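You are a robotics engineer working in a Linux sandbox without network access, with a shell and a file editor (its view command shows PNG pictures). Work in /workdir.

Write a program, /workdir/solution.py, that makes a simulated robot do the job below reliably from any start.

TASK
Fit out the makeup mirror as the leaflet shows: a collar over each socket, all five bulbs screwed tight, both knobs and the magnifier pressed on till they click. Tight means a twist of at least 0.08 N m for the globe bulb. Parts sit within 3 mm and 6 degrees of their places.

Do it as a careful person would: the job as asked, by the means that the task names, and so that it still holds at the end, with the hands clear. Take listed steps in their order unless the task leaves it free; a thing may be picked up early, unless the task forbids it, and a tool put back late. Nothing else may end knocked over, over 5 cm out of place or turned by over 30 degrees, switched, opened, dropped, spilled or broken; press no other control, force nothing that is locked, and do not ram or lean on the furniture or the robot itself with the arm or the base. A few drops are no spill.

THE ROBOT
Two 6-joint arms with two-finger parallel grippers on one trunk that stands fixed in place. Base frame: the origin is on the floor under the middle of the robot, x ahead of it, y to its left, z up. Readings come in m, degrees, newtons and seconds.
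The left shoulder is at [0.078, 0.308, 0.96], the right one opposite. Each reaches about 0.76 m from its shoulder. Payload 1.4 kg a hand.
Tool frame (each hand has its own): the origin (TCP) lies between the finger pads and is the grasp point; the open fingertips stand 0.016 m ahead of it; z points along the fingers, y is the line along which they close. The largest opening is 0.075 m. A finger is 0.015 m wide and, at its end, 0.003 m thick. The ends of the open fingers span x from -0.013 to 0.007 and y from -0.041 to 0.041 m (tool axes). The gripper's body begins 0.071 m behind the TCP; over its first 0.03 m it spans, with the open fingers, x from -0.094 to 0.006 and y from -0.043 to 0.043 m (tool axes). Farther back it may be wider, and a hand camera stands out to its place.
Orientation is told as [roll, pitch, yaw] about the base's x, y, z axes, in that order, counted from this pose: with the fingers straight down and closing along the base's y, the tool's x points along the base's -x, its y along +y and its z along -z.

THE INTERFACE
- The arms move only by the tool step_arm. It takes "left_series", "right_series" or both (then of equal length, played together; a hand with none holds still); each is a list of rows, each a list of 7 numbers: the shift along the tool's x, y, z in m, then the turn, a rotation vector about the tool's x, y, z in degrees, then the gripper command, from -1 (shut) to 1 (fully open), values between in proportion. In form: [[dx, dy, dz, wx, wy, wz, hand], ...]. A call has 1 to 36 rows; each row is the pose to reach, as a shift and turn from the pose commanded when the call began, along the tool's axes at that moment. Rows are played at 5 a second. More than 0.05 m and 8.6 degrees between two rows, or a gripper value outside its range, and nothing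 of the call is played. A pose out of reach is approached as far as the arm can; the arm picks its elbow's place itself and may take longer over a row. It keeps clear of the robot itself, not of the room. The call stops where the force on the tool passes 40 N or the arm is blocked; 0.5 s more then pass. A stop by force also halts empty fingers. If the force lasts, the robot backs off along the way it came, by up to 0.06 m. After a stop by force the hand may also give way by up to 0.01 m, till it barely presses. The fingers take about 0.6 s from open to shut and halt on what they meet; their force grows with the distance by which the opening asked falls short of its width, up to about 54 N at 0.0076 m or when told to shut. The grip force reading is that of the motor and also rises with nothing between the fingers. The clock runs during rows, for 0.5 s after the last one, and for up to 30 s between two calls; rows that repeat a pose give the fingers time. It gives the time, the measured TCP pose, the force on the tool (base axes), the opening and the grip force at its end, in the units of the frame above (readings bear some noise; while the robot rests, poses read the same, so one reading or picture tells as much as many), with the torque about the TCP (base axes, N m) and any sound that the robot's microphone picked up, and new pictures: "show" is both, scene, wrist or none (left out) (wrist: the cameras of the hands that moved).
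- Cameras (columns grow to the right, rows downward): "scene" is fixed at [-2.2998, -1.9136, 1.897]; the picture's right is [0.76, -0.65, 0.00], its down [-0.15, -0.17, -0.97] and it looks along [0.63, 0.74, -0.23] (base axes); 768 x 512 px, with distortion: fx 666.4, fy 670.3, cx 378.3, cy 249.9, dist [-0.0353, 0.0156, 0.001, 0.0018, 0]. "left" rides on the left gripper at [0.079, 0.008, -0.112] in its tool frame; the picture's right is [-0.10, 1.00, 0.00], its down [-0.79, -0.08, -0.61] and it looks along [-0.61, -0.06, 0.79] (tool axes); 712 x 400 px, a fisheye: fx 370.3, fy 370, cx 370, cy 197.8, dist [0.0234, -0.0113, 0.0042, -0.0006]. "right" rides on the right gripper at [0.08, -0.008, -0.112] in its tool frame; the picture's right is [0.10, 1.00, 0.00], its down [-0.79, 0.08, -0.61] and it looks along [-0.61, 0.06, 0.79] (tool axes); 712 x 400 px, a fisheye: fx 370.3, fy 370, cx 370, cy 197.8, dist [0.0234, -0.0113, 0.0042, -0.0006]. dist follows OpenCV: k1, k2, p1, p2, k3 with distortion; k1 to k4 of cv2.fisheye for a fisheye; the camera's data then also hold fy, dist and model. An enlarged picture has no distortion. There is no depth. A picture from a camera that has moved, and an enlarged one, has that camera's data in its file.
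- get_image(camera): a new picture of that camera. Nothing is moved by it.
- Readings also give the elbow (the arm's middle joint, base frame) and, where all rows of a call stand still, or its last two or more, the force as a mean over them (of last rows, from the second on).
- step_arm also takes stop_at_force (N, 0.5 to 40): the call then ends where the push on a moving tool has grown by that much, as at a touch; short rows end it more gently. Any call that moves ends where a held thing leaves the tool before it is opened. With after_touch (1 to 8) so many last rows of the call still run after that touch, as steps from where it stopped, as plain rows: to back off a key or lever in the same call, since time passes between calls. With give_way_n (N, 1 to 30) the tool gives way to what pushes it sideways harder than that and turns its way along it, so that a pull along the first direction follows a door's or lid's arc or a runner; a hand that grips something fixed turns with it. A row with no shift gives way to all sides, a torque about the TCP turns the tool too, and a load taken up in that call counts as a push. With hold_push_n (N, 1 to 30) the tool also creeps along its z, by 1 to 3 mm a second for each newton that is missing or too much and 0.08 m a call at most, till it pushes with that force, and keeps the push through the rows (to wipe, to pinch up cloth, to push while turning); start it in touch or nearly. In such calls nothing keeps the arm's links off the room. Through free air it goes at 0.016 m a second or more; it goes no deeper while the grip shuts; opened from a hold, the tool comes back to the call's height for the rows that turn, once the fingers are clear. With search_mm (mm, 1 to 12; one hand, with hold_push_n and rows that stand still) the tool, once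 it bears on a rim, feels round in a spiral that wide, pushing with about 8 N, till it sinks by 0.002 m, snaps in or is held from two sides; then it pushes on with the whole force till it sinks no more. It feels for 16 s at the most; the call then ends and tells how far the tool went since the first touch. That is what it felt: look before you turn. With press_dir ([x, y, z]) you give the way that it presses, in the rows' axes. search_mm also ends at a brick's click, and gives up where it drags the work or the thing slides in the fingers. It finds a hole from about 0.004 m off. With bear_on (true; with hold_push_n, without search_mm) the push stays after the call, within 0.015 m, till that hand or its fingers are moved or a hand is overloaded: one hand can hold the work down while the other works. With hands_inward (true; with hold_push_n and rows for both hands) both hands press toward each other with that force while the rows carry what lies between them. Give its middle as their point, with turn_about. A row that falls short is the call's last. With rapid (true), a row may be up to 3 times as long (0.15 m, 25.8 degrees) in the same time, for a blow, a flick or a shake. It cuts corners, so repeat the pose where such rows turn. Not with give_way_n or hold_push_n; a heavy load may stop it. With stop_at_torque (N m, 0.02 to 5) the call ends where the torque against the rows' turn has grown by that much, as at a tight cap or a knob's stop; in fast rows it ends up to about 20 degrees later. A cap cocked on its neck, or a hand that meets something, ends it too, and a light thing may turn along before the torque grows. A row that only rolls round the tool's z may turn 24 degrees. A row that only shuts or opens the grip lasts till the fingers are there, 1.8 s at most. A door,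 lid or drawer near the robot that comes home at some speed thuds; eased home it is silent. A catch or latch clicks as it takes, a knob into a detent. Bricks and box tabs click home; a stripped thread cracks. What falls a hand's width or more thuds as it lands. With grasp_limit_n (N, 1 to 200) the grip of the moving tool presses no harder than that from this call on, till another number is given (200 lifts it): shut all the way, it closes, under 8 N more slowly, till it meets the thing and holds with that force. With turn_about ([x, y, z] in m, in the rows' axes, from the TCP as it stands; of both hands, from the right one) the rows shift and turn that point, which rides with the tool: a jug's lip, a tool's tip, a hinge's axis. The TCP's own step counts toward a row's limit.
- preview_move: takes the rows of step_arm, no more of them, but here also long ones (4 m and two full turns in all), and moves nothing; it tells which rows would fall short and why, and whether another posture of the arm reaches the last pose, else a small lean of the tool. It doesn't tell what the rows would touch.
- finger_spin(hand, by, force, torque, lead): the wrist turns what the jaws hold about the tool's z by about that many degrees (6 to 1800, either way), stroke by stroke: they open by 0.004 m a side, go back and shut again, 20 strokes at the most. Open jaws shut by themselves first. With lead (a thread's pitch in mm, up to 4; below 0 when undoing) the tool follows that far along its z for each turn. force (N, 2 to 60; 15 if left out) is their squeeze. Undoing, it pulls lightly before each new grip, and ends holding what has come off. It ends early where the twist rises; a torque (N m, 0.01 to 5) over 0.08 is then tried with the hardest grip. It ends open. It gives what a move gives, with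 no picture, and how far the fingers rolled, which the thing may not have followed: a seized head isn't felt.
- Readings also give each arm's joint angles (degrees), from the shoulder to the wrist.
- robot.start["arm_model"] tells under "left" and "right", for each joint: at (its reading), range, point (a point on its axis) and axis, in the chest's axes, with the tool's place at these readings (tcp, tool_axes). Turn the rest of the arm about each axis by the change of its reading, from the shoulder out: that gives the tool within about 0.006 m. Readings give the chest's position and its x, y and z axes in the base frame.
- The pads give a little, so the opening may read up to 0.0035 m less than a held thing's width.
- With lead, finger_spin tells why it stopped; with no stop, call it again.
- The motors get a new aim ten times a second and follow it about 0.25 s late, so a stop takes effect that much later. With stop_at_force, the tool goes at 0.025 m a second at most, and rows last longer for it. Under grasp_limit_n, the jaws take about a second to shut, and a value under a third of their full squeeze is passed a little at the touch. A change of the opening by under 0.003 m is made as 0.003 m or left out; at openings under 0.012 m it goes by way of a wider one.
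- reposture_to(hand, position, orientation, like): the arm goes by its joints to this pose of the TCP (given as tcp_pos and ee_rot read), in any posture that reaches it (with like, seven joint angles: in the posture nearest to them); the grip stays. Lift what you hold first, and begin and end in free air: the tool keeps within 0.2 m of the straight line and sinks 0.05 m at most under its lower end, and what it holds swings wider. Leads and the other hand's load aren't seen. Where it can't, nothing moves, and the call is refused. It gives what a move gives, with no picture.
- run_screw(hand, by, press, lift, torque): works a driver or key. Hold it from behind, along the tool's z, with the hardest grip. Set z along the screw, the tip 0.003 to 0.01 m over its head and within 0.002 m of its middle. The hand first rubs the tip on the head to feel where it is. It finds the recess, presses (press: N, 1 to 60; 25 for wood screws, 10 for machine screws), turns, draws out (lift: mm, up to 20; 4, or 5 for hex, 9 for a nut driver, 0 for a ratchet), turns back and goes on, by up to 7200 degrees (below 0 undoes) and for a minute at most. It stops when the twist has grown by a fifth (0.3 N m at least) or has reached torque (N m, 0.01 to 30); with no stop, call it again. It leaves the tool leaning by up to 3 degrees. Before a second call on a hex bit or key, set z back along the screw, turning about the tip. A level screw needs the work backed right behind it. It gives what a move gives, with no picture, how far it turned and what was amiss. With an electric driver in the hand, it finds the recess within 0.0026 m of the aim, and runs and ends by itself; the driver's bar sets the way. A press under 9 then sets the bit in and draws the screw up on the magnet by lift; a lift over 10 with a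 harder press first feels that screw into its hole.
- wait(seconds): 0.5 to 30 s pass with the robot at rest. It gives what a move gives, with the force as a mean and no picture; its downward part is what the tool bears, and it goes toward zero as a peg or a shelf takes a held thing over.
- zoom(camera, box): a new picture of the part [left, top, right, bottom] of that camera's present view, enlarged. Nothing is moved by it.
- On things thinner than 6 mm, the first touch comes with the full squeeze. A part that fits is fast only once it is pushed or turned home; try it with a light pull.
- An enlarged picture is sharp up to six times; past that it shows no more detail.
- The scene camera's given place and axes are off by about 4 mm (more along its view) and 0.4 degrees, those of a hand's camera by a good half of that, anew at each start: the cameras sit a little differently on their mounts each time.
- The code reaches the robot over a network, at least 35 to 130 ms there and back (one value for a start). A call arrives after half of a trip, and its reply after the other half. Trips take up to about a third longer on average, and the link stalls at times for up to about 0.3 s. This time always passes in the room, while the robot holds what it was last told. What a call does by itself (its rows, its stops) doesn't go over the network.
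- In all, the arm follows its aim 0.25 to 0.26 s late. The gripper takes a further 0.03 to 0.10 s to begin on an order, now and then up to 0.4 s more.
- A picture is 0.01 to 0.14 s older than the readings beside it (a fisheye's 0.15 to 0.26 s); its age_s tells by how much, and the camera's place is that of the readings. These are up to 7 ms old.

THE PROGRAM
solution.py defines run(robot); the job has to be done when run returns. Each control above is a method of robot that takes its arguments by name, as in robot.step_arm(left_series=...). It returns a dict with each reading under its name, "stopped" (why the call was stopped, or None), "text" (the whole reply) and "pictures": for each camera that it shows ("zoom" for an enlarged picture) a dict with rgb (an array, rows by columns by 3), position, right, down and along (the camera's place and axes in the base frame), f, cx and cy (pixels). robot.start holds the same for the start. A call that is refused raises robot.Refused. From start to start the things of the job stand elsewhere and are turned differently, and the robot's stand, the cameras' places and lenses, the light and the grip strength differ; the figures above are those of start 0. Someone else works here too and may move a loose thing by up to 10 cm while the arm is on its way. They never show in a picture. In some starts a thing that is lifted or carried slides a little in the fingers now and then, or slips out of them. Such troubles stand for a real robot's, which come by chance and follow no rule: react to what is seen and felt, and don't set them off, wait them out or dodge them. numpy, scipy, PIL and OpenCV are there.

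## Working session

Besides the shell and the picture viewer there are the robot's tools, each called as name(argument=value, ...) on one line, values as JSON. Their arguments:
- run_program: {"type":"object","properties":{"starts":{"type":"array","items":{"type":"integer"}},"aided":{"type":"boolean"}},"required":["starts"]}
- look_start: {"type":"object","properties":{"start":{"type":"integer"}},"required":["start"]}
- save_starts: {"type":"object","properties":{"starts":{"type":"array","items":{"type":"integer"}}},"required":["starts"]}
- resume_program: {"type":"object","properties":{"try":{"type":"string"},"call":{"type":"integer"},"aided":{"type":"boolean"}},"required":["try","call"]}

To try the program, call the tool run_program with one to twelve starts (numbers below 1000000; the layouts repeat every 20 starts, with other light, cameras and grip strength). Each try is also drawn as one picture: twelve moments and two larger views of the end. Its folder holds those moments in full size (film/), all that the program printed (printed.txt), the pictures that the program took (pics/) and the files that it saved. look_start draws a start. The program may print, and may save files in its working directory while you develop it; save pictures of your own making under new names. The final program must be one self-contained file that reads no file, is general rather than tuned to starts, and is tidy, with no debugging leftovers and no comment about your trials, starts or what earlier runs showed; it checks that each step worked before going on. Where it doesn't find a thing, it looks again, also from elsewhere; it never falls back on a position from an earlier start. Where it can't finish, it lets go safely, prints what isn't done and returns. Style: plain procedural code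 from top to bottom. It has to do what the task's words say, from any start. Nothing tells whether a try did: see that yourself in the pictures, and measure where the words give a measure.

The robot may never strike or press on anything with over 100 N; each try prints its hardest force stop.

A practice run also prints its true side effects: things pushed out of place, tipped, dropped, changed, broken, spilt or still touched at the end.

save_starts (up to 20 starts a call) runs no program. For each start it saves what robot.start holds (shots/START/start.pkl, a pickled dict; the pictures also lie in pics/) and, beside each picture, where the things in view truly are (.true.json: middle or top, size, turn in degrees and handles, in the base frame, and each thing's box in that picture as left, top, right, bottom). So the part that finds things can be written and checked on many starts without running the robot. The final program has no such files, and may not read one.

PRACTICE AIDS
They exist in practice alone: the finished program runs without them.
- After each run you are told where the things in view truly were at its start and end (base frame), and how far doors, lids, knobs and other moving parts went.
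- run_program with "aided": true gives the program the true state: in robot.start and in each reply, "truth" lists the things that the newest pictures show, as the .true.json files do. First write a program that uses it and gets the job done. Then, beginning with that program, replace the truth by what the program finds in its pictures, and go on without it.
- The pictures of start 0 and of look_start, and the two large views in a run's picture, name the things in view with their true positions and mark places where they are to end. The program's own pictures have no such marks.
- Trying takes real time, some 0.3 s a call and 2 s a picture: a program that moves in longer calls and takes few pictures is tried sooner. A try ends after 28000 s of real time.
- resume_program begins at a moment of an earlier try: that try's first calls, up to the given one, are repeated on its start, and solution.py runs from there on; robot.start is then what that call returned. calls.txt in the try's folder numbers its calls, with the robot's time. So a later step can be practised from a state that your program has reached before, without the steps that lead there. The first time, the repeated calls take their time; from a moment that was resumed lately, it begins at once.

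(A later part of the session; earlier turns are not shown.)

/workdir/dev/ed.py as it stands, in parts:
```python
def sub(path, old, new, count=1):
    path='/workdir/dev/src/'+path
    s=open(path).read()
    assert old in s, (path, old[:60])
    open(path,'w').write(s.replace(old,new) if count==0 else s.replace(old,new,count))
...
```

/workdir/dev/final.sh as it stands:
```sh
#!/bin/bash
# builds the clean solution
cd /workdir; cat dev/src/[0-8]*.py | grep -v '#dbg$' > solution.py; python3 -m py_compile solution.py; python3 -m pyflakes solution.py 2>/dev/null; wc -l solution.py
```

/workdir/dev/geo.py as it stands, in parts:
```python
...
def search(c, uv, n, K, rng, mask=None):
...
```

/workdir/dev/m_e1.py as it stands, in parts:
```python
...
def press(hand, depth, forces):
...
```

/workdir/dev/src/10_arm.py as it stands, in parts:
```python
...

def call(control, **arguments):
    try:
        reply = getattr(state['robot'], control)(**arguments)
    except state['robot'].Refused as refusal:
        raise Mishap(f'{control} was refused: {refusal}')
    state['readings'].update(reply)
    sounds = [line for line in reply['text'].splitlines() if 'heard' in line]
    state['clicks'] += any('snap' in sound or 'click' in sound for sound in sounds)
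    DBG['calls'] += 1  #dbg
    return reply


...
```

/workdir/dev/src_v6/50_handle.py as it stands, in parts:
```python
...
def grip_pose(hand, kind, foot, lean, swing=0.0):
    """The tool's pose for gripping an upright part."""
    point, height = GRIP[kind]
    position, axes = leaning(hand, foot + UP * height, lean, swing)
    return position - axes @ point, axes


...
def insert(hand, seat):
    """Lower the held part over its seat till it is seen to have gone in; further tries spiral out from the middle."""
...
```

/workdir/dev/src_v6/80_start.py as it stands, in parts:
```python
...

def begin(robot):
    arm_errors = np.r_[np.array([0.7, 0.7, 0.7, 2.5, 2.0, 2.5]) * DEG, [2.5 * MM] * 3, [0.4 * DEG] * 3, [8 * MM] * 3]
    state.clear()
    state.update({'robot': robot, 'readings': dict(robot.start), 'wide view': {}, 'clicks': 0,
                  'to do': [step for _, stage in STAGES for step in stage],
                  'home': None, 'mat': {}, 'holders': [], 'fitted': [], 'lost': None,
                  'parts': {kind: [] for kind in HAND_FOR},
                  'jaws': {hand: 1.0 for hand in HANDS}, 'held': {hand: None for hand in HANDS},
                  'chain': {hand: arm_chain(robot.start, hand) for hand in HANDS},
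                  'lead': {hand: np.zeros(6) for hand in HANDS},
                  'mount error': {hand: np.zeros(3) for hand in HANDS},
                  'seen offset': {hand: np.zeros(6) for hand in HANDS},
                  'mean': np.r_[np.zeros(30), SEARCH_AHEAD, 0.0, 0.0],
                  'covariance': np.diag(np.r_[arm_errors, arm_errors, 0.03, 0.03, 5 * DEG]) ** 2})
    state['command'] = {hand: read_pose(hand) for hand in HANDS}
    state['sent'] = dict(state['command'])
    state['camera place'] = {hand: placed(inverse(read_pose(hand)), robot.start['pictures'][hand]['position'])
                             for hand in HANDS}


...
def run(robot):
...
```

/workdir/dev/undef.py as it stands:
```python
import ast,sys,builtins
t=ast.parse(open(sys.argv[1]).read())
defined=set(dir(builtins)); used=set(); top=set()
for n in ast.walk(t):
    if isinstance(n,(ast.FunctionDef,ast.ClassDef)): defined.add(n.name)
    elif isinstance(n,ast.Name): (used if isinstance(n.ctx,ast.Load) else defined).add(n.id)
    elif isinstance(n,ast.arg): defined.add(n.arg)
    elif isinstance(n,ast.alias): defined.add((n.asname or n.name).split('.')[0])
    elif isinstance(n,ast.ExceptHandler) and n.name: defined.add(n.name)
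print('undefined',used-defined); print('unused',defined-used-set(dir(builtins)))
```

run_program(starts=[324,325,326,327,328,329,330,331,332,333,334,335])

```text
start 324: the program ran to its end; ended at 1975 s after 1077 calls; force stops 0; side effects: none; picture: runs/034_start324/film.png
truly, at the start (base frame, m): makeup mirror frame middle [0.647, -0.037, 0.769], turned -92.0 degrees; bulb collar middle [0.487, 0.147, 0.755], turned -92.0 degrees; bulb collar middle [0.489, 0.217, 0.755], turned -92.0 degrees; bulb collar middle [0.559, 0.215, 0.755], turned -92.0 degrees; bulb collar middle [0.491, 0.287, 0.755], turned -92.0 degrees; bulb collar middle [0.557, 0.145, 0.755], turned -92.0 degrees; globe bulb middle [0.48, -0.219, 0.784], turned -92.0 degrees; globe bulb middle [0.478, -0.283, 0.784], turned -92.0 degrees; globe bulb middle [0.476, -0.347, 0.784], turned -92.0 degrees; globe bulb middle [0.543, -0.252, 0.784], turned -92.0 degrees; globe bulb middle [0.541, -0.316, 0.784], turned -92.0 degrees; dimmer knob middle [0.471, -0.417, 0.757], turned -92.0 degrees; dimmer knob middle [0.531, -0.419, 0.757], turned -92.0 degrees; round magnifier middle [0.566, 0.295, 0.757], turned -92.0 degrees
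truly, at the end (base frame, m): makeup mirror frame middle [0.651, -0.034, 0.769], turned -89.0 degrees; bulb collar middle [0.767, -0.032, 0.781], turned -101.0 degrees; bulb collar middle [0.701, -0.132, 0.781], turned -121.0 degrees; bulb collar middle [0.589, 0.063, 0.781], turned -130.0 degrees; bulb collar middle [0.699, 0.065, 0.781], turned -112.0 degrees; bulb collar middle [0.591, -0.132, 0.781], turned -122.0 degrees; globe bulb middle [0.699, 0.065, 0.806], turned -61.0 degrees; globe bulb middle [0.768, -0.032, 0.806], turned -62.0 degrees; globe bulb middle [0.702, -0.131, 0.806], turned -59.0 degrees; globe bulb middle [0.592, -0.133, 0.806], turned -70.0 degrees; globe bulb middle [0.589, 0.063, 0.806], turned -43.0 degrees; dimmer knob middle [0.53, 0.005, 0.783], turned -34.0 degrees; dimmer knob middle [0.531, -0.075, 0.783], turned -42.0 degrees; round magnifier middle [0.599, -0.065, 0.784], turned -126.0 degrees; bulb holder middle [0.503, -0.285, 0.758], turned -91.0 degrees
Trying again: the collar is not where it was seen.
All parts are fitted.

start 325: the program ran to its end; ended at 2012 s after 1084 calls; force stops 0; side effects: none; picture: runs/034_start325/film.png
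truly, at the start (base frame, m): makeup mirror frame middle [0.64, -0.01, 0.769], turned -90.0 degrees; bulb collar middle [0.475, 0.17, 0.755], turned -90.0 degrees; bulb collar middle [0.475, 0.24, 0.755], turned -90.0 degrees; bulb collar middle [0.545, 0.24, 0.755], turned -90.0 degrees; bulb collar middle [0.475, 0.31, 0.755], turned -90.0 degrees; bulb collar middle [0.545, 0.17, 0.755], turned -90.0 degrees; globe bulb middle [0.478, -0.196, 0.784], turned -90.0 degrees; globe bulb middle [0.478, -0.26, 0.784], turned -90.0 degrees; globe bulb middle [0.478, -0.324, 0.784], turned -90.0 degrees; globe bulb middle [0.542, -0.228, 0.784], turned -90.0 degrees; globe bulb middle [0.542, -0.292, 0.784], turned -90.0 degrees; dimmer knob middle [0.475, -0.395, 0.757], turned -90.0 degrees; dimmer knob middle [0.535, -0.395, 0.757], turned -90.0 degrees; round magnifier middle [0.55, 0.32, 0.757], turned -90.0 degrees
truly, at the end (base frame, m): makeup mirror frame middle [0.646, -0.014, 0.769], turned -93.0 degrees; bulb collar middle [0.763, -0.019, 0.781], turned -107.0 degrees; bulb collar middle [0.692, -0.114, 0.781], turned -127.0 degrees; bulb collar middle [0.59, 0.086, 0.781], turned -117.0 degrees; bulb collar middle [0.7, 0.082, 0.781], turned -120.0 degrees; bulb collar middle [0.581, -0.109, 0.781], turned -128.0 degrees; globe bulb middle [0.7, 0.082, 0.806], turned -64.0 degrees; globe bulb middle [0.763, -0.019, 0.806], turned -68.0 degrees; globe bulb middle [0.691, -0.114, 0.806], turned -65.0 degrees; globe bulb middle [0.582, -0.109, 0.806], turned -76.0 degrees; globe bulb middle [0.591, 0.087, 0.806], turned -48.0 degrees; dimmer knob middle [0.528, 0.032, 0.783], turned -40.0 degrees; dimmer knob middle [0.524, -0.048, 0.783], turned -49.0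 degrees; round magnifier middle [0.593, -0.041, 0.784], turned -132.0 degrees; bulb holder middle [0.503, -0.261, 0.758], turned -90.0 degrees
All parts are fitted.

start 326: the program ran to its end; ended at 2020 s after 1102 calls; force stops 0; side effects: none; picture: runs/034_start326/film.png
truly, at the start (base frame, m): makeup mirror frame middle [0.64, -0.01, 0.769], turned -90.0 degrees; bulb collar middle [0.475, 0.17, 0.755], turned -90.0 degrees; bulb collar middle [0.475, 0.24, 0.755], turned -90.0 degrees; bulb collar middle [0.545, 0.24, 0.755], turned -90.0 degrees; bulb collar middle [0.475, 0.31, 0.755], turned -90.0 degrees; bulb collar middle [0.545, 0.17, 0.755], turned -90.0 degrees; globe bulb middle [0.478, -0.196, 0.784], turned -90.0 degrees; globe bulb middle [0.478, -0.26, 0.784], turned -90.0 degrees; globe bulb middle [0.478, -0.324, 0.784], turned -90.0 degrees; globe bulb middle [0.542, -0.228, 0.784], turned -90.0 degrees; globe bulb middle [0.542, -0.292, 0.784], turned -90.0 degrees; dimmer knob middle [0.475, -0.395, 0.757], turned -90.0 degrees; dimmer knob middle [0.535, -0.395, 0.757], turned -90.0 degrees; round magnifier middle [0.55, 0.32, 0.757], turned -90.0 degrees; bulb holder middle [0.51, -0.26, 0.758], turned -90.0 degrees
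truly, at the end (base frame, m): makeup mirror frame middle [0.642, -0.012, 0.769], turned -91.0 degrees; bulb collar middle [0.759, -0.015, 0.781], turned -107.0 degrees; bulb collar middle [0.689, -0.111, 0.781], turned -126.0 degrees; bulb collar middle [0.584, 0.087, 0.781], turned -118.0 degrees; bulb collar middle [0.694, 0.084, 0.781], turned -120.0 degrees; bulb collar middle [0.579, -0.109, 0.781], turned -128.0 degrees; globe bulb middle [0.694, 0.084, 0.806], turned -64.0 degrees; globe bulb middle [0.759, -0.015, 0.806], turned -66.0 degrees; globe bulb middle [0.69, -0.112, 0.806], turned -63.0 degrees; globe bulb middle [0.58, -0.109, 0.806], turned -77.0 degrees; globe bulb middle [0.584, 0.087, 0.806], turned -47.0 degrees; dimmer knob middle [0.523, 0.031, 0.783], turned -40.0 degrees; dimmer knob middle [0.521, -0.049, 0.783], turned -49.0 degrees; round magnifier middle [0.589, -0.041, 0.784], turned -133.0 degrees; bulb holder middle [0.501, -0.26, 0.758], turned -90.0 degrees
Trying again: the collar is not where it was seen.
All parts are fitted.

start 327: the program ran to its end; ended at 1971 s after 1090 calls; force stops 0; side effects: none; picture: runs/034_start327/film.png
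truly, at the start (base frame, m): makeup mirror frame middle [0.64, -0.01, 0.769], turned -90.0 degrees; bulb collar middle [0.475, 0.17, 0.755], turned -90.0 degrees; bulb collar middle [0.475, 0.24, 0.755], turned -90.0 degrees; bulb collar middle [0.545, 0.24, 0.755], turned -90.0 degrees; bulb collar middle [0.475, 0.31, 0.755], turned -90.0 degrees; bulb collar middle [0.545, 0.17, 0.755], turned -90.0 degrees; globe bulb middle [0.478, -0.196, 0.784], turned -90.0 degrees; globe bulb middle [0.478, -0.26, 0.784], turned -90.0 degrees; globe bulb middle [0.478, -0.324, 0.784], turned -90.0 degrees; globe bulb middle [0.542, -0.228, 0.784], turned -90.0 degrees; globe bulb middle [0.542, -0.292, 0.784], turned -90.0 degrees; dimmer knob middle [0.475, -0.395, 0.757], turned -90.0 degrees; dimmer knob middle [0.535, -0.395, 0.757], turned -90.0 degrees; round magnifier middle [0.55, 0.32, 0.757], turned -90.0 degrees; bulb holder middle [0.51, -0.26, 0.758], turned -90.0 degrees
truly, at the end (base frame, m): makeup mirror frame middle [0.642, -0.011, 0.769], turned -91.0 degrees; bulb collar middle [0.759, -0.013, 0.781], turned -105.0 degrees; bulb collar middle [0.69, -0.11, 0.781], turned -124.0 degrees; bulb collar middle [0.584, 0.088, 0.781], turned -116.0 degrees; bulb collar middle [0.693, 0.085, 0.781], turned -118.0 degrees; bulb collar middle [0.58, -0.109, 0.781], turned -126.0 degrees; globe bulb middle [0.694, 0.086, 0.806], turned -61.0 degrees; globe bulb middle [0.759, -0.013, 0.806], turned -64.0 degrees; globe bulb middle [0.69, -0.11, 0.806], turned -59.0 degrees; globe bulb middle [0.58, -0.108, 0.806], turned -75.0 degrees; globe bulb middle [0.584, 0.088, 0.806], turned -46.0 degrees; dimmer knob middle [0.523, 0.031, 0.783], turned -37.0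 degrees; dimmer knob middle [0.522, -0.049, 0.783], turned -46.0 degrees; round magnifier middle [0.59, -0.04, 0.784], turned -131.0 degrees; bulb holder middle [0.5, -0.262, 0.758], turned -91.0 degrees
All parts are fitted.

start 328: the program ran to its end; ended at 1977 s after 1055 calls; force stops 0; side effects: none; picture: runs/034_start328/film.png
truly, at the start (base frame, m): makeup mirror frame middle [0.64, -0.01, 0.769], turned -90.0 degrees; bulb collar middle [0.475, 0.17, 0.755], turned -90.0 degrees; bulb collar middle [0.475, 0.24, 0.755], turned -90.0 degrees; bulb collar middle [0.545, 0.24, 0.755], turned -90.0 degrees; bulb collar middle [0.475, 0.31, 0.755], turned -90.0 degrees; bulb collar middle [0.545, 0.17, 0.755], turned -90.0 degrees; globe bulb middle [0.478, -0.196, 0.784], turned -90.0 degrees; globe bulb middle [0.478, -0.26, 0.784], turned -90.0 degrees; globe bulb middle [0.478, -0.324, 0.784], turned -90.0 degrees; globe bulb middle [0.542, -0.228, 0.784], turned -90.0 degrees; globe bulb middle [0.542, -0.292, 0.784], turned -90.0 degrees; dimmer knob middle [0.475, -0.395, 0.757], turned -90.0 degrees; dimmer knob middle [0.535, -0.395, 0.757], turned -90.0 degrees; round magnifier middle [0.55, 0.32, 0.757], turned -90.0 degrees; bulb holder middle [0.51, -0.26, 0.758], turned -90.0 degrees
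truly, at the end (base frame, m): makeup mirror frame middle [0.642, -0.012, 0.769], turned -91.0 degrees; bulb collar middle [0.758, -0.013, 0.781], turned -105.0 degrees; bulb collar middle [0.69, -0.11, 0.781], turned -125.0 degrees; bulb collar middle [0.583, 0.087, 0.781], turned -116.0 degrees; bulb collar middle [0.693, 0.086, 0.781], turned -118.0 degrees; bulb collar middle [0.58, -0.109, 0.781], turned -126.0 degrees; globe bulb middle [0.693, 0.086, 0.806], turned -62.0 degrees; globe bulb middle [0.759, -0.013, 0.806], turned -65.0 degrees; globe bulb middle [0.69, -0.11, 0.806], turned -62.0 degrees; globe bulb middle [0.58, -0.109, 0.806], turned -75.0 degrees; globe bulb middle [0.583, 0.087, 0.806], turned -46.0 degrees; dimmer knob middle [0.522, 0.03, 0.783], turned -37.0 degrees; dimmer knob middle [0.521, -0.05, 0.783], turned -45.0 degrees; round magnifier middle [0.589, -0.041, 0.784], turned -131.0 degrees; bulb holder middle [0.5, -0.26, 0.758], turned -91.0 degrees
All parts are fitted.

start 329: the program ran to its end; ended at 2008 s after 1051 calls; force stops 0; side effects: none; picture: runs/034_start329/film.png
truly, at the start (base frame, m): makeup mirror frame middle [0.64, -0.01, 0.769], turned -90.0 degrees; bulb collar middle [0.475, 0.17, 0.755], turned -90.0 degrees; bulb collar middle [0.475, 0.24, 0.755], turned -90.0 degrees; bulb collar middle [0.545, 0.24, 0.755], turned -90.0 degrees; bulb collar middle [0.475, 0.31, 0.755], turned -90.0 degrees; bulb collar middle [0.545, 0.17, 0.755], turned -90.0 degrees; globe bulb middle [0.478, -0.196, 0.784], turned -90.0 degrees; globe bulb middle [0.478, -0.26, 0.784], turned -90.0 degrees; globe bulb middle [0.478, -0.324, 0.784], turned -90.0 degrees; globe bulb middle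 [0.542, -0.228, 0.784], turned -90.0 degrees; globe bulb middle [0.542, -0.292, 0.784], turned -90.0 degrees; dimmer knob middle [0.475, -0.395, 0.757], turned -90.0 degrees; dimmer knob middle [0.535, -0.395, 0.757], turned -90.0 degrees; round magnifier middle [0.55, 0.32, 0.757], turned -90.0 degrees; bulb holder middle [0.51, -0.26, 0.758], turned -90.0 degrees
truly, at the end (base frame, m): makeup mirror frame middle [0.643, -0.015, 0.769], turned -93.0 degrees; bulb collar middle [0.759, -0.022, 0.781], turned -108.0 degrees; bulb collar middle [0.686, -0.116, 0.781], turned -124.0 degrees; bulb collar middle [0.588, 0.086, 0.781], turned -120.0 degrees; bulb collar middle [0.698, 0.08, 0.781], turned -122.0 degrees; bulb collar middle [0.577, -0.109, 0.781], turned -130.0 degrees; globe bulb middle [0.698, 0.08, 0.806], turned -67.0 degrees; globe bulb middle [0.76, -0.022, 0.806], turned -70.0 degrees; globe bulb middle [0.687, -0.116, 0.806], turned -62.0 degrees; globe bulb middle [0.577, -0.11, 0.806], turned -78.0 degrees; globe bulb middle [0.589, 0.086, 0.806], turned -50.0 degrees; dimmer knob middle [0.525, 0.032, 0.783], turned -42.0 degrees; dimmer knob middle [0.521, -0.048, 0.783], turned -50.0 degrees; round magnifier middle [0.589, -0.042, 0.784], turned -135.0 degrees; bulb holder middle [0.499, -0.261, 0.758], turned -90.0 degrees
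All parts are fitted.

start 330: the program ran to its end; ended at 1922 s after 1051 calls; force stops 0; side effects: none; picture: runs/034_start330/film.png
truly, at the start (base frame, m): makeup mirror frame middle [0.64, -0.01, 0.769], turned -90.0 degrees; bulb collar middle [0.475, 0.17, 0.755], turned -90.0 degrees; bulb collar middle [0.475, 0.24, 0.755], turned -90.0 degrees; bulb collar middle [0.545, 0.24, 0.755], turned -90.0 degrees; bulb collar middle [0.475, 0.31, 0.755], turned -90.0 degrees; bulb collar middle [0.545, 0.17, 0.755], turned -90.0 degrees; globe bulb middle [0.478, -0.196, 0.784], turned -90.0 degrees; globe bulb middle [0.478, -0.26, 0.784], turned -90.0 degrees; globe bulb middle [0.478, -0.324, 0.784], turned -90.0 degrees; globe bulb middle [0.542, -0.228, 0.784], turned -90.0 degrees; globe bulb middle [0.542, -0.292, 0.784], turned -90.0 degrees; dimmer knob middle [0.475, -0.395, 0.757], turned -90.0 degrees; dimmer knob middle [0.535, -0.395, 0.757], turned -90.0 degrees; round magnifier middle [0.55, 0.32, 0.757], turned -90.0 degrees; bulb holder middle [0.51, -0.26, 0.758], turned -90.0 degrees
truly, at the end (base frame, m): makeup mirror frame middle [0.64, -0.011, 0.769], turned -91.0 degrees; bulb collar middle [0.691, 0.086, 0.781], turned -101.0 degrees; bulb collar middle [0.757, -0.012, 0.781], turned -114.0 degrees; bulb collar middle [0.581, 0.088, 0.781], turned -117.0 degrees; bulb collar middle [0.688, -0.109, 0.781], turned -135.0 degrees; bulb collar middle [0.578, -0.108, 0.781], turned -127.0 degrees; globe bulb middle [0.692, 0.087, 0.806], turned -63.0 degrees; globe bulb middle [0.757, -0.012, 0.806], turned -66.0 degrees; globe bulb middle [0.688, -0.109, 0.806], turned -63.0 degrees; globe bulb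 middle [0.578, -0.108, 0.806], turned -73.0 degrees; globe bulb middle [0.582, 0.088, 0.806], turned -46.0 degrees; dimmer knob middle [0.521, 0.031, 0.783], turned -37.0 degrees; dimmer knob middle [0.519, -0.049, 0.783], turned -45.0 degrees; round magnifier middle [0.588, -0.04, 0.784], turned -131.0 degrees; bulb holder middle [0.503, -0.262, 0.758], turned -90.0 degrees
Trying again: the collar is not where it was seen.
All parts are fitted.

start 331: the program ran to its end; ended at 1972 s after 1044 calls; force stops 0; side effects: none; picture: runs/034_start331/film.png
truly, at the start (base frame, m): makeup mirror frame middle [0.64, -0.01, 0.769], turned -90.0 degrees; bulb collar middle [0.475, 0.17, 0.755], turned -90.0 degrees; bulb collar middle [0.475, 0.24, 0.755], turned -90.0 degrees; bulb collar middle [0.545, 0.24, 0.755], turned -90.0 degrees; bulb collar middle [0.475, 0.31, 0.755], turned -90.0 degrees; bulb collar middle [0.545, 0.17, 0.755], turned -90.0 degrees; globe bulb middle [0.478, -0.196, 0.784], turned -90.0 degrees; globe bulb middle [0.478, -0.26, 0.784], turned -90.0 degrees; globe bulb middle [0.478, -0.324, 0.784], turned -90.0 degrees; globe bulb middle [0.542, -0.228, 0.784], turned -90.0 degrees; globe bulb middle [0.542, -0.292, 0.784], turned -90.0 degrees; dimmer knob middle [0.475, -0.395, 0.757], turned -90.0 degrees; dimmer knob middle [0.535, -0.395, 0.757], turned -90.0 degrees; round magnifier middle [0.55, 0.32, 0.757], turned -90.0 degrees; bulb holder middle [0.51, -0.26, 0.758], turned -90.0 degrees
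truly, at the end (base frame, m): makeup mirror frame middle [0.641, -0.013, 0.769], turned -91.0 degrees; bulb collar middle [0.758, -0.016, 0.781], turned -105.0 degrees; bulb collar middle [0.688, -0.112, 0.781], turned -125.0 degrees; bulb collar middle [0.583, 0.086, 0.781], turned -116.0 degrees; bulb collar middle [0.693, 0.084, 0.781], turned -118.0 degrees; bulb collar middle [0.579, -0.109, 0.781], turned -126.0 degrees; globe bulb middle [0.693, 0.084, 0.806], turned -64.0 degrees; globe bulb middle [0.758, -0.016, 0.806], turned -66.0 degrees; globe bulb middle [0.689, -0.112, 0.806], turned -63.0 degrees; globe bulb middle [0.579, -0.11, 0.806], turned -72.0 degrees; globe bulb middle [0.583, 0.086, 0.806], turned -44.0 degrees; dimmer knob middle [0.522, 0.03, 0.783], turned -38.0 degrees; dimmer knob middle [0.52, -0.05, 0.783], turned -46.0 degrees; round magnifier middle [0.588, -0.042, 0.784], turned -131.0 degrees; bulb holder middle [0.5, -0.262, 0.758], turned -90.0 degrees
All parts are fitted.

start 332: the program ran to its end; ended at 2026 s after 1107 calls; force stops 0; side effects: none; picture: runs/034_start332/film.png
truly, at the start (base frame, m): makeup mirror frame middle [0.647, -0.029, 0.769], turned -91.0 degrees; bulb collar middle [0.485, 0.154, 0.755], turned -91.0 degrees; bulb collar middle [0.487, 0.224, 0.755], turned -91.0 degrees; bulb collar middle [0.557, 0.223, 0.755], turned -91.0 degrees; bulb collar middle [0.488, 0.294, 0.755], turned -91.0 degrees; bulb collar middle [0.555, 0.153, 0.755], turned -91.0 degrees; globe bulb middle [0.481, -0.212, 0.784], turned -91.0 degrees; globe bulb middle [0.479, -0.276, 0.784], turned -91.0 degrees; globe bulb middle [0.478, -0.339, 0.784], turned -91.0 degrees; globe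 bulb middle [0.544, -0.245, 0.784], turned -91.0 degrees; globe bulb middle [0.543, -0.309, 0.784], turned -91.0 degrees; dimmer knob middle [0.474, -0.41, 0.757], turned -91.0 degrees; dimmer knob middle [0.534, -0.412, 0.757], turned -91.0 degrees; round magnifier middle [0.563, 0.303, 0.757], turned -91.0 degrees; bulb holder middle [0.511, -0.276, 0.758], turned -91.0 degrees
truly, at the end (base frame, m): makeup mirror frame middle [0.651, -0.028, 0.769], turned -90.0 degrees; bulb collar middle [0.767, -0.028, 0.781], turned -103.0 degrees; bulb collar middle [0.7, -0.126, 0.781], turned -123.0 degrees; bulb collar middle [0.59, 0.07, 0.781], turned -113.0 degrees; bulb collar middle [0.7, 0.07, 0.781], turned -116.0 degrees; bulb collar middle [0.59, -0.126, 0.781], turned -121.0 degrees; globe bulb middle [0.701, 0.07, 0.806], turned -62.0 degrees; globe bulb middle [0.768, -0.028, 0.806], turned -65.0 degrees; globe bulb middle [0.701, -0.126, 0.806], turned -62.0 degrees; globe bulb middle [0.591, 0.07, 0.806], turned -51.0 degrees; globe bulb middle [0.591, -0.126, 0.806], turned -63.0 degrees; dimmer knob middle [0.531, 0.012, 0.783], turned -37.0 degrees; dimmer knob middle [0.531, -0.068, 0.783], turned -45.0 degrees; round magnifier middle [0.599, -0.058, 0.784], turned -128.0 degrees; bulb holder middle [0.506, -0.276, 0.758], turned -91.0 degrees
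Trying again: the collar is not where it was seen.
All parts are fitted.

start 333: the program ran to its end; ended at 2030 s after 1099 calls; force stops 0; side effects: none; picture: runs/034_start333/film.png
truly, at the start (base frame, m): makeup mirror frame middle [0.64, -0.01, 0.769], turned -90.0 degrees; bulb collar middle [0.475, 0.17, 0.755], turned -90.0 degrees; bulb collar middle [0.475, 0.24, 0.755], turned -90.0 degrees; bulb collar middle [0.545, 0.24, 0.755], turned -90.0 degrees; bulb collar middle [0.475, 0.31, 0.755], turned -90.0 degrees; bulb collar middle [0.545, 0.17, 0.755], turned -90.0 degrees; globe bulb middle [0.478, -0.196, 0.784], turned -90.0 degrees; globe bulb middle [0.478, -0.26, 0.784], turned -90.0 degrees; globe bulb middle [0.478, -0.324, 0.784], turned -90.0 degrees; globe bulb middle [0.542, -0.228, 0.784], turned -90.0 degrees; globe bulb middle [0.542, -0.292, 0.784], turned -90.0 degrees; dimmer knob middle [0.475, -0.395, 0.757], turned -90.0 degrees; dimmer knob middle [0.535, -0.395, 0.757], turned -90.0 degrees; round magnifier middle [0.55, 0.32, 0.757], turned -90.0 degrees; bulb holder middle [0.51, -0.26, 0.758], turned -90.0 degrees
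truly, at the end (base frame, m): makeup mirror frame middle [0.642, -0.013, 0.769], turned -91.0 degrees; bulb collar middle [0.759, -0.016, 0.781], turned -106.0 degrees; bulb collar middle [0.689, -0.112, 0.781], turned -126.0 degrees; bulb collar middle [0.584, 0.087, 0.781], turned -117.0 degrees; bulb collar middle [0.694, 0.084, 0.781], turned -120.0 degrees; bulb collar middle [0.579, -0.109, 0.781], turned -127.0 degrees; globe bulb middle [0.695, 0.084, 0.806], turned -62.0 degrees; globe bulb middle [0.759, -0.016, 0.806], turned -67.0 degrees; globe bulb middle [0.689, -0.112, 0.806], turned -63.0 degrees; globe bulb middle [0.579, -0.109, 0.806], turned -76.0 degrees; globe bulb middle [0.585, 0.087, 0.806], turned -47.0 degrees; dimmer knob middle [0.523, 0.03, 0.783], turned -38.0 degrees; dimmer knob middle [0.521, -0.05, 0.783], turned -48.0 degrees; round magnifier middle [0.589, -0.042, 0.784], turned -133.0 degrees; bulb holder middle [0.501, -0.262, 0.758], turned -90.0 degrees
All parts are fitted.

start 334: the program ran to its end; ended at 1962 s after 1045 calls; force stops 0; side effects: none; picture: runs/034_start334/film.png
truly, at the start (base frame, m): makeup mirror frame middle [0.64, -0.01, 0.769], turned -90.0 degrees; bulb collar middle [0.475, 0.17, 0.755], turned -90.0 degrees; bulb collar middle [0.475, 0.24, 0.755], turned -90.0 degrees; bulb collar middle [0.545, 0.24, 0.755], turned -90.0 degrees; bulb collar middle [0.475, 0.31, 0.755], turned -90.0 degrees; bulb collar middle [0.545, 0.17, 0.755], turned -90.0 degrees; globe bulb middle [0.478, -0.196, 0.784], turned -90.0 degrees; globe bulb middle [0.478, -0.26, 0.784], turned -90.0 degrees; globe bulb middle [0.478, -0.324, 0.784], turned -90.0 degrees; globe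 bulb middle [0.542, -0.228, 0.784], turned -90.0 degrees; globe bulb middle [0.542, -0.292, 0.784], turned -90.0 degrees; dimmer knob middle [0.475, -0.395, 0.757], turned -90.0 degrees; dimmer knob middle [0.535, -0.395, 0.757], turned -90.0 degrees; round magnifier middle [0.55, 0.32, 0.757], turned -90.0 degrees; bulb holder middle [0.51, -0.26, 0.758], turned -90.0 degrees
truly, at the end (base frame, m): makeup mirror frame middle [0.642, -0.009, 0.769], turned -91.0 degrees; bulb collar middle [0.758, -0.01, 0.781], turned -105.0 degrees; bulb collar middle [0.691, -0.108, 0.781], turned -125.0 degrees; bulb collar middle [0.582, 0.09, 0.781], turned -117.0 degrees; bulb collar middle [0.692, 0.089, 0.781], turned -119.0 degrees; bulb collar middle [0.58, -0.106, 0.781], turned -127.0 degrees; globe bulb middle [0.693, 0.089, 0.806], turned -62.0 degrees; globe bulb middle [0.759, -0.01, 0.806], turned -65.0 degrees; globe bulb middle [0.691, -0.107, 0.806], turned -62.0 degrees; globe bulb middle [0.581, -0.106, 0.806], turned -75.0 degrees; globe bulb middle [0.583, 0.09, 0.806], turned -46.0 degrees; dimmer knob middle [0.522, 0.032, 0.783], turned -37.0 degrees; dimmer knob middle [0.521, -0.048, 0.783], turned -46.0 degrees; round magnifier middle [0.589, -0.039, 0.784], turned -132.0 degrees; bulb holder middle [0.502, -0.261, 0.758], turned -90.0 degrees; red t-shirt middle [0.703, 0.564, 0.784], its own corners (two of the hem, then the upper outer ends) [[0.71, 0.47, 0.743], [0.684, 0.574, 0.742], [0.831, 0.483, 0.752], [0.643, 0.495, 0.741]], the middle of its top edge [0.734, 0.674, 0.745], 12% lying open
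All parts are fitted.

start 335: the program ran to its end; ended at 1979 s after 1080 calls; force stops 0; side effects: none; picture: runs/034_start335/film.png
truly, at the start (base frame, m): makeup mirror frame middle [0.64, -0.01, 0.769], turned -90.0 degrees; bulb collar middle [0.475, 0.17, 0.755], turned -90.0 degrees; bulb collar middle [0.475, 0.24, 0.755], turned -90.0 degrees; bulb collar middle [0.545, 0.24, 0.755], turned -90.0 degrees; bulb collar middle [0.475, 0.31, 0.755], turned -90.0 degrees; bulb collar middle [0.545, 0.17, 0.755], turned -90.0 degrees; globe bulb middle [0.478, -0.196, 0.784], turned -90.0 degrees; globe bulb middle [0.478, -0.26, 0.784], turned -90.0 degrees; globe bulb middle [0.478, -0.324, 0.784], turned -90.0 degrees; globe bulb middle [0.542, -0.228, 0.784], turned -90.0 degrees; globe bulb middle [0.542, -0.292, 0.784], turned -90.0 degrees; dimmer knob middle [0.475, -0.395, 0.757], turned -90.0 degrees; dimmer knob middle [0.535, -0.395, 0.757], turned -90.0 degrees; round magnifier middle [0.55, 0.32, 0.757], turned -90.0 degrees; bulb holder middle [0.51, -0.26, 0.758], turned -90.0 degrees
truly, at the end (base frame, m): makeup mirror frame middle [0.644, -0.015, 0.769], turned -93.0 degrees; bulb collar middle [0.76, -0.022, 0.781], turned -108.0 degrees; bulb collar middle [0.687, -0.116, 0.781], turned -127.0 degrees; bulb collar middle [0.589, 0.086, 0.781], turned -118.0 degrees; bulb collar middle [0.699, 0.08, 0.781], turned -121.0 degrees; bulb collar middle [0.578, -0.109, 0.781], turned -128.0 degrees; globe bulb middle [0.699, 0.08, 0.806], turned -66.0 degrees; globe bulb middle [0.76, -0.022, 0.806], turned -69.0 degrees; globe bulb middle [0.688, -0.116, 0.806], turned -65.0 degrees; globe bulb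 middle [0.578, -0.11, 0.806], turned -76.0 degrees; globe bulb middle [0.59, 0.086, 0.806], turned -49.0 degrees; dimmer knob middle [0.526, 0.032, 0.783], turned -41.0 degrees; dimmer knob middle [0.521, -0.048, 0.783], turned -49.0 degrees; round magnifier middle [0.59, -0.042, 0.784], turned -134.0 degrees; bulb holder middle [0.502, -0.261, 0.758], turned -90.0 degrees
All parts are fitted.
```

```bash
cd /workdir; cat > dev/stats.py <<'EOF'
import glob,re,collections,sys,numpy as np
strokes=collections.Counter(); low=collections.Counter(); press=collections.Counter(); odd=collections.Counter(); big=[]; F=[]; share=collections.defaultdict(list)
for d in sorted(glob.glob(f'/workdir/runs/{sys.argv[1]}_*')):
    T=open(d+'/dbg.txt').read()
    for seg in T.split('====')[1:]:
        kind=seg.split()[0]
        if kind=='bulb': strokes[seg.count(' stroke ')]+=1
        low[kind,seg.count(' lowered ')]+=1
        p=re.findall(r' press (\d+) ',seg)
        if p: press[kind,int(p[-1])]+=1
    for l in T.split('\n'):
        if '!!' in l: odd[re.sub(r'[-\d.]+','#',l.split('!!')[1])[:110]]+=1
        if 'MISHAP' in l or 'LOST' in l: print(d[-3:],l[:150])
        m=re.search(r' held (\w+) (\d+) (\d+) twist \[([^\]]*)\] \[([^\]]*)\]',l)
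        if m:
            t=np.array(m[4].split(),float); a=np.array(m[5].split(),float); share['held '+m[1]].append(int(m[2])/max(int(m[3]),1))
            if np.linalg.norm(t)>4.5 or np.linalg.norm(a[:2])>8: big.append((d[-3:],l[:100]))
        m=re.search(r' at grip (\d+) (\d+) \[([^\]]*)\]',l)
        if m: share['grip'].append(int(m[1])/int(m[2])); share['gripmiss'].append(-np.linalg.norm(np.array(m[3].split(),float)))
        m=re.search(r' seated (\w+) [a-z ]+(\d+) (\d+) ',l)
        if m: share['seated '+m[1]].append(int(m[2])/max(int(m[3]),1))
        m=re.search(r' F \[([^\]]*)\]',l)
        if m: F.append(np.linalg.norm(np.array(m[1].split(),float)))
print('strokes',sorted(strokes.items())); print('lowered',sorted(low.items())); print('press',sorted(press.items())); print('maxF',np.sort(F)[-3:])
for k,v in odd.most_common(): print(v,k)
for k,v in share.items(): print(k,np.round(np.sort(v)[:4],2),len(v))
for b in big[:12]: print(b)
EOF
python3 dev/stats.py 034
```

```text
324  474.7 MISHAP the collar is not where it was seen
324  480.4 LOST collar [0.5661 0.2153 0.7474] [[0.618, 0.298, 0.748]] []
326  342.6 MISHAP the collar is not where it was seen
326  348.3 LOST collar [0.4652 0.1736 0.7475] [[0.475, 0.145, 0.747], [0.465, 0.244, 0.747], [0.535, 0.174, 0.748], [0.535, 0.244, 0.748], [0.465, 0.314, 
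330  332.5 MISHAP the collar is not where it was seen
330  338.1 LOST collar [0.4652 0.1663 0.7473] [[0.466, 0.237, 0.747], [0.536, 0.236, 0.747], [0.493, 0.179, 0.747], [0.467, 0.307, 0.747], [0.535, 0.166, 
332  441.1 MISHAP the collar is not where it was seen
332  446.8 LOST collar [0.5606 0.1554 0.7477] [[0.561, 0.226, 0.748], [0.49, 0.17, 0.748]] []
strokes [(17, 40), (18, 20)]
lowered [(('bulb', 1), 51), (('bulb', 2), 4), (('bulb', 3), 3), (('bulb', 4), 1), (('bulb', 5), 1), (('collar', 0), 4), (('collar', 1), 56), (('collar', 2), 3), (('collar', 3), 1), (('knob', 1), 23), (('knob', 2), 1), (('magnifier', 1), 9), (('magnifier', 2), 2), (('magnifier', 3), 1)]
press [(('knob', 12), 4), (('knob', 15), 18), (('knob', 18), 2), (('magnifier', 15), 6), (('magnifier', 18), 6)]
maxF [20.12038767 20.52754247 20.62183309]
120  ['stopped in row # (right hand): the torque grew by the amount asked; the commanded pose is now the measured 
36  ['heard: snap']
grip [0.71 0.74 0.75 0.78] 156
gripmiss [-4.03 -4.   -3.73 -3.35] 156
held magnifier [0.83 0.86 0.86 0.86] 40
seated magnifier [0.98 0.98 1.   1.  ] 12
held knob [0.74 0.76 0.76 0.76] 72
seated knob [0.9  0.9  0.9  0.91] 24
held collar [0.69 0.7  0.71 0.71] 185
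seated collar [0.85 0.85 0.88 0.9 ] 60
held bulb [0.68 0.7  0.72 0.72] 190
seated bulb [0.78 0.8  0.81 0.82] 360
('327', ' 459.3 held collar 62 80 twist [-0.4 0.3 -4.8] [3.3 2.6 0.1] tries 2')
```

```bash
cd /workdir; dev/final.sh; python3 dev/undef.py solution.py; grep -n "#" solution.py | grep -v "# -----" | cut -c1-150; grep -nE "open\(|pickle|print\(|truth|import " solution.py; python3 - <<'EOF'
import re
s=open('/workdir/solution.py').read()
print('triple blanks',len(re.findall(r'\n{4,}',s)), 'section spacing', set(re.findall(r'(\n+)# -----',s)), set(re.findall(r'(\n+)def ',s)))
EOF
tail -62 solution.py
```

```text
1447 solution.py
undefined set()
unused {'_', 'run'}
20:# The robot.
26:TURN_PACE = 6 * DEG  # the largest turn in one row
27:FISHEYE_SHIFT = (-0.7, -0.55)  # pixels by which a whole picture is out of register with an enlarged one
29:SEARCH_AHEAD = 0.64  # the search for the frame spreads from this far in front of the robot
30:# Where the left hand looks at the frame from at first: position, lean and swing in degrees.
34:# The desk, the mat on it and the holder in which the bulbs stand.
41:# The frame in its own axes: origin under its middle, x towards the single far socket.
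52:# Heights of a part's foot over the frame's underside: where it meets its seat, below which it is no longer
53:# caught on the seat's rim, where it comes to rest without force, and where it is home.
59:# Round shapes as (radius, height) corners of their convex profiles, from the foot up.
73:# Mixes of red, green and blue in which a thing stands out from what lies round it.
81:# How each part is handled: its hand, the fingers' least lean, their squeeze, and a point of the tool
82:# that is put on the part's axis at some height above the foot.
92:SWING = 35 * DEG  # half of a screwing stroke
93:TIGHT = 0.3  # N m; well over what is asked, well under what turns the frame
95:# The steps in the leaflet's order, in stages: how far behind the mat's edge the frame's middle stands, and what is
96:# fitted there. On its way the frame may go a little to either side.
8:import cv2
9:import numpy as np
10:from scipy.ndimage import map_coordinates
11:from scipy.spatial.transform import Rotation
1359:                print(f'Looking again: {trouble}.')
1411:            print(f'Trying again: {trouble}.')
1420:        print(f'While leaving: {trouble}.')
1444:        print(f'Stopped: {trouble}.')
1447:    print(f'Not done: {undone}.' if undone else 'All parts are fitted.')
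triple blanks 0 section spacing {'\n\n', '\n\n\n'} {'\n\n', '\n\n\n'}
                  'seen offset': {hand: np.zeros(6) for hand in HANDS},
                  'mean': np.r_[np.zeros(30), SEARCH_AHEAD, 0.0, 0.0],
                  'covariance': np.diag(np.r_[arm_errors, arm_errors, 0.03, 0.03, 5 * DEG]) ** 2})
    state['command'] = {hand: read_pose(hand) for hand in HANDS}
    state['sent'] = dict(state['command'])
    state['camera place'] = {hand: placed(inverse(read_pose(hand)), robot.start['pictures'][hand]['position'])
                             for hand in HANDS}


def fit_part(kind, seat, place):
    """Put a part on its seat, with several tries, and make it fast."""
    for _ in range(7):
        try:
            recover()
            place_frame(place)
            clicks = state['clicks']
            hand = seat_part(kind, seat)
            if kind == 'bulb':
                screw_in(hand, seat)
            elif kind != 'collar':
                press_home(hand, kind, seat, clicks)
            return
        except Mishap as trouble:
            if (kind, seat) in state['fitted']:
                raise
            print(f'Trying again: {trouble}.')
    raise Mishap(f'the {kind} could not be put on its seat')


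def try_step(step, *arguments):
    """Carry out a step whose failure must not stop those after it."""
    try:
        step(*arguments)
    except Mishap as trouble:
        print(f'While leaving: {trouble}.')


def leave():
    """Put down what is held, slide the frame back to its first place and take the hands away."""
    try_step(recover)
    if state['home']:
        try_step(place_frame, state['home'])
    for hand in HANDS:
        try_step(park, hand)


def run(robot):
    begin(robot)
    try:
        survey()
        for depth, stage in STAGES:
            if depth - state['mat']['front'] < placed(inverse(state['home']), frame_pose()[0])[0]:
                clear_lane()
            place = work_place(depth)
            for kind, seat in stage:
                fit_part(kind, seat, place)
                state['to do'].remove((kind, seat))
    except Mishap as trouble:
        print(f'Stopped: {trouble}.')
    leave()
    undone = ', '.join(f'{kind} ({seat})' for kind, seat in state['to do'])
    print(f'Not done: {undone}.' if undone else 'All parts are fitted.')
```

```bash
cd /workdir; cat > /tmp/e4.py <<'EOF'
import sys; sys.path.insert(0,'/workdir/dev')
from ed import sub, between
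sub('80_start.py', "def begin(robot):\n", '''def begin(robot):
    """Set up what is kept between the steps. The filter's mean holds both arms' errors, then the frame's x, y, yaw."""
''')
sub('80_start.py', "def run(robot):\n", '''def run(robot):
    """Find the frame, then for each stage slide it within reach and fit that stage's parts."""
''')
sub('50_handle.py', "    \"\"\"The tool's pose for gripping an upright part.\"\"\"", "    \"\"\"The tool's pose for gripping an upright part.\"\"\"")
sub('10_arm.py', "def call(control, **arguments):\n", '''def call(control, **arguments):
    """Use one of the robot's controls, keep its readings and count the clicks that it heard."""
''')
EOF
python3 /tmp/e4.py
cat > dev/final.sh <<'EOF'
#!/bin/bash
# builds the clean solution
cd /workdir; cat dev/src/[0-8]*.py | grep -v '#dbg$' | python3 -c "import re,sys; sys.stdout.write(re.sub(r'\n+# -----', '\n\n\n# -----', sys.stdin.read()))" > solution.py; python3 -m py_compile solution.py; wc -l solution.py
EOF
dev/final.sh; python3 dev/undef.py solution.py; awk 'length>120 {print NR" "length}' solution.py; grep -n "^# -----" solution.py; cp solution.py dev/sol_035_clean.py; rm -rf dev/src_v7; cp -r dev/src dev/src_v7; md5sum solution.py
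```

```text
1453 solution.py
undefined set()
unused {'run', '_'}
112:# ---------------------------------------------------------------- geometry
184:# ---------------------------------------------------------------- the arms
367:# ---------------------------------------------------------------- pictures
433:# ---------------------------------------------------------------- fitting shapes to a picture
516:# ---------------------------------------------------------------- finding the frame
652:# ---------------------------------------------------------------- finding the parts
835:# ---------------------------------------------------------------- moving among the things
979:# ---------------------------------------------------------------- taking up a part
1121:# ---------------------------------------------------------------- fitting a part
1253:# ---------------------------------------------------------------- shifting the frame
1377:# ---------------------------------------------------------------- the job
6aa18fb92838b83994558c29560dad34  solution.py
```

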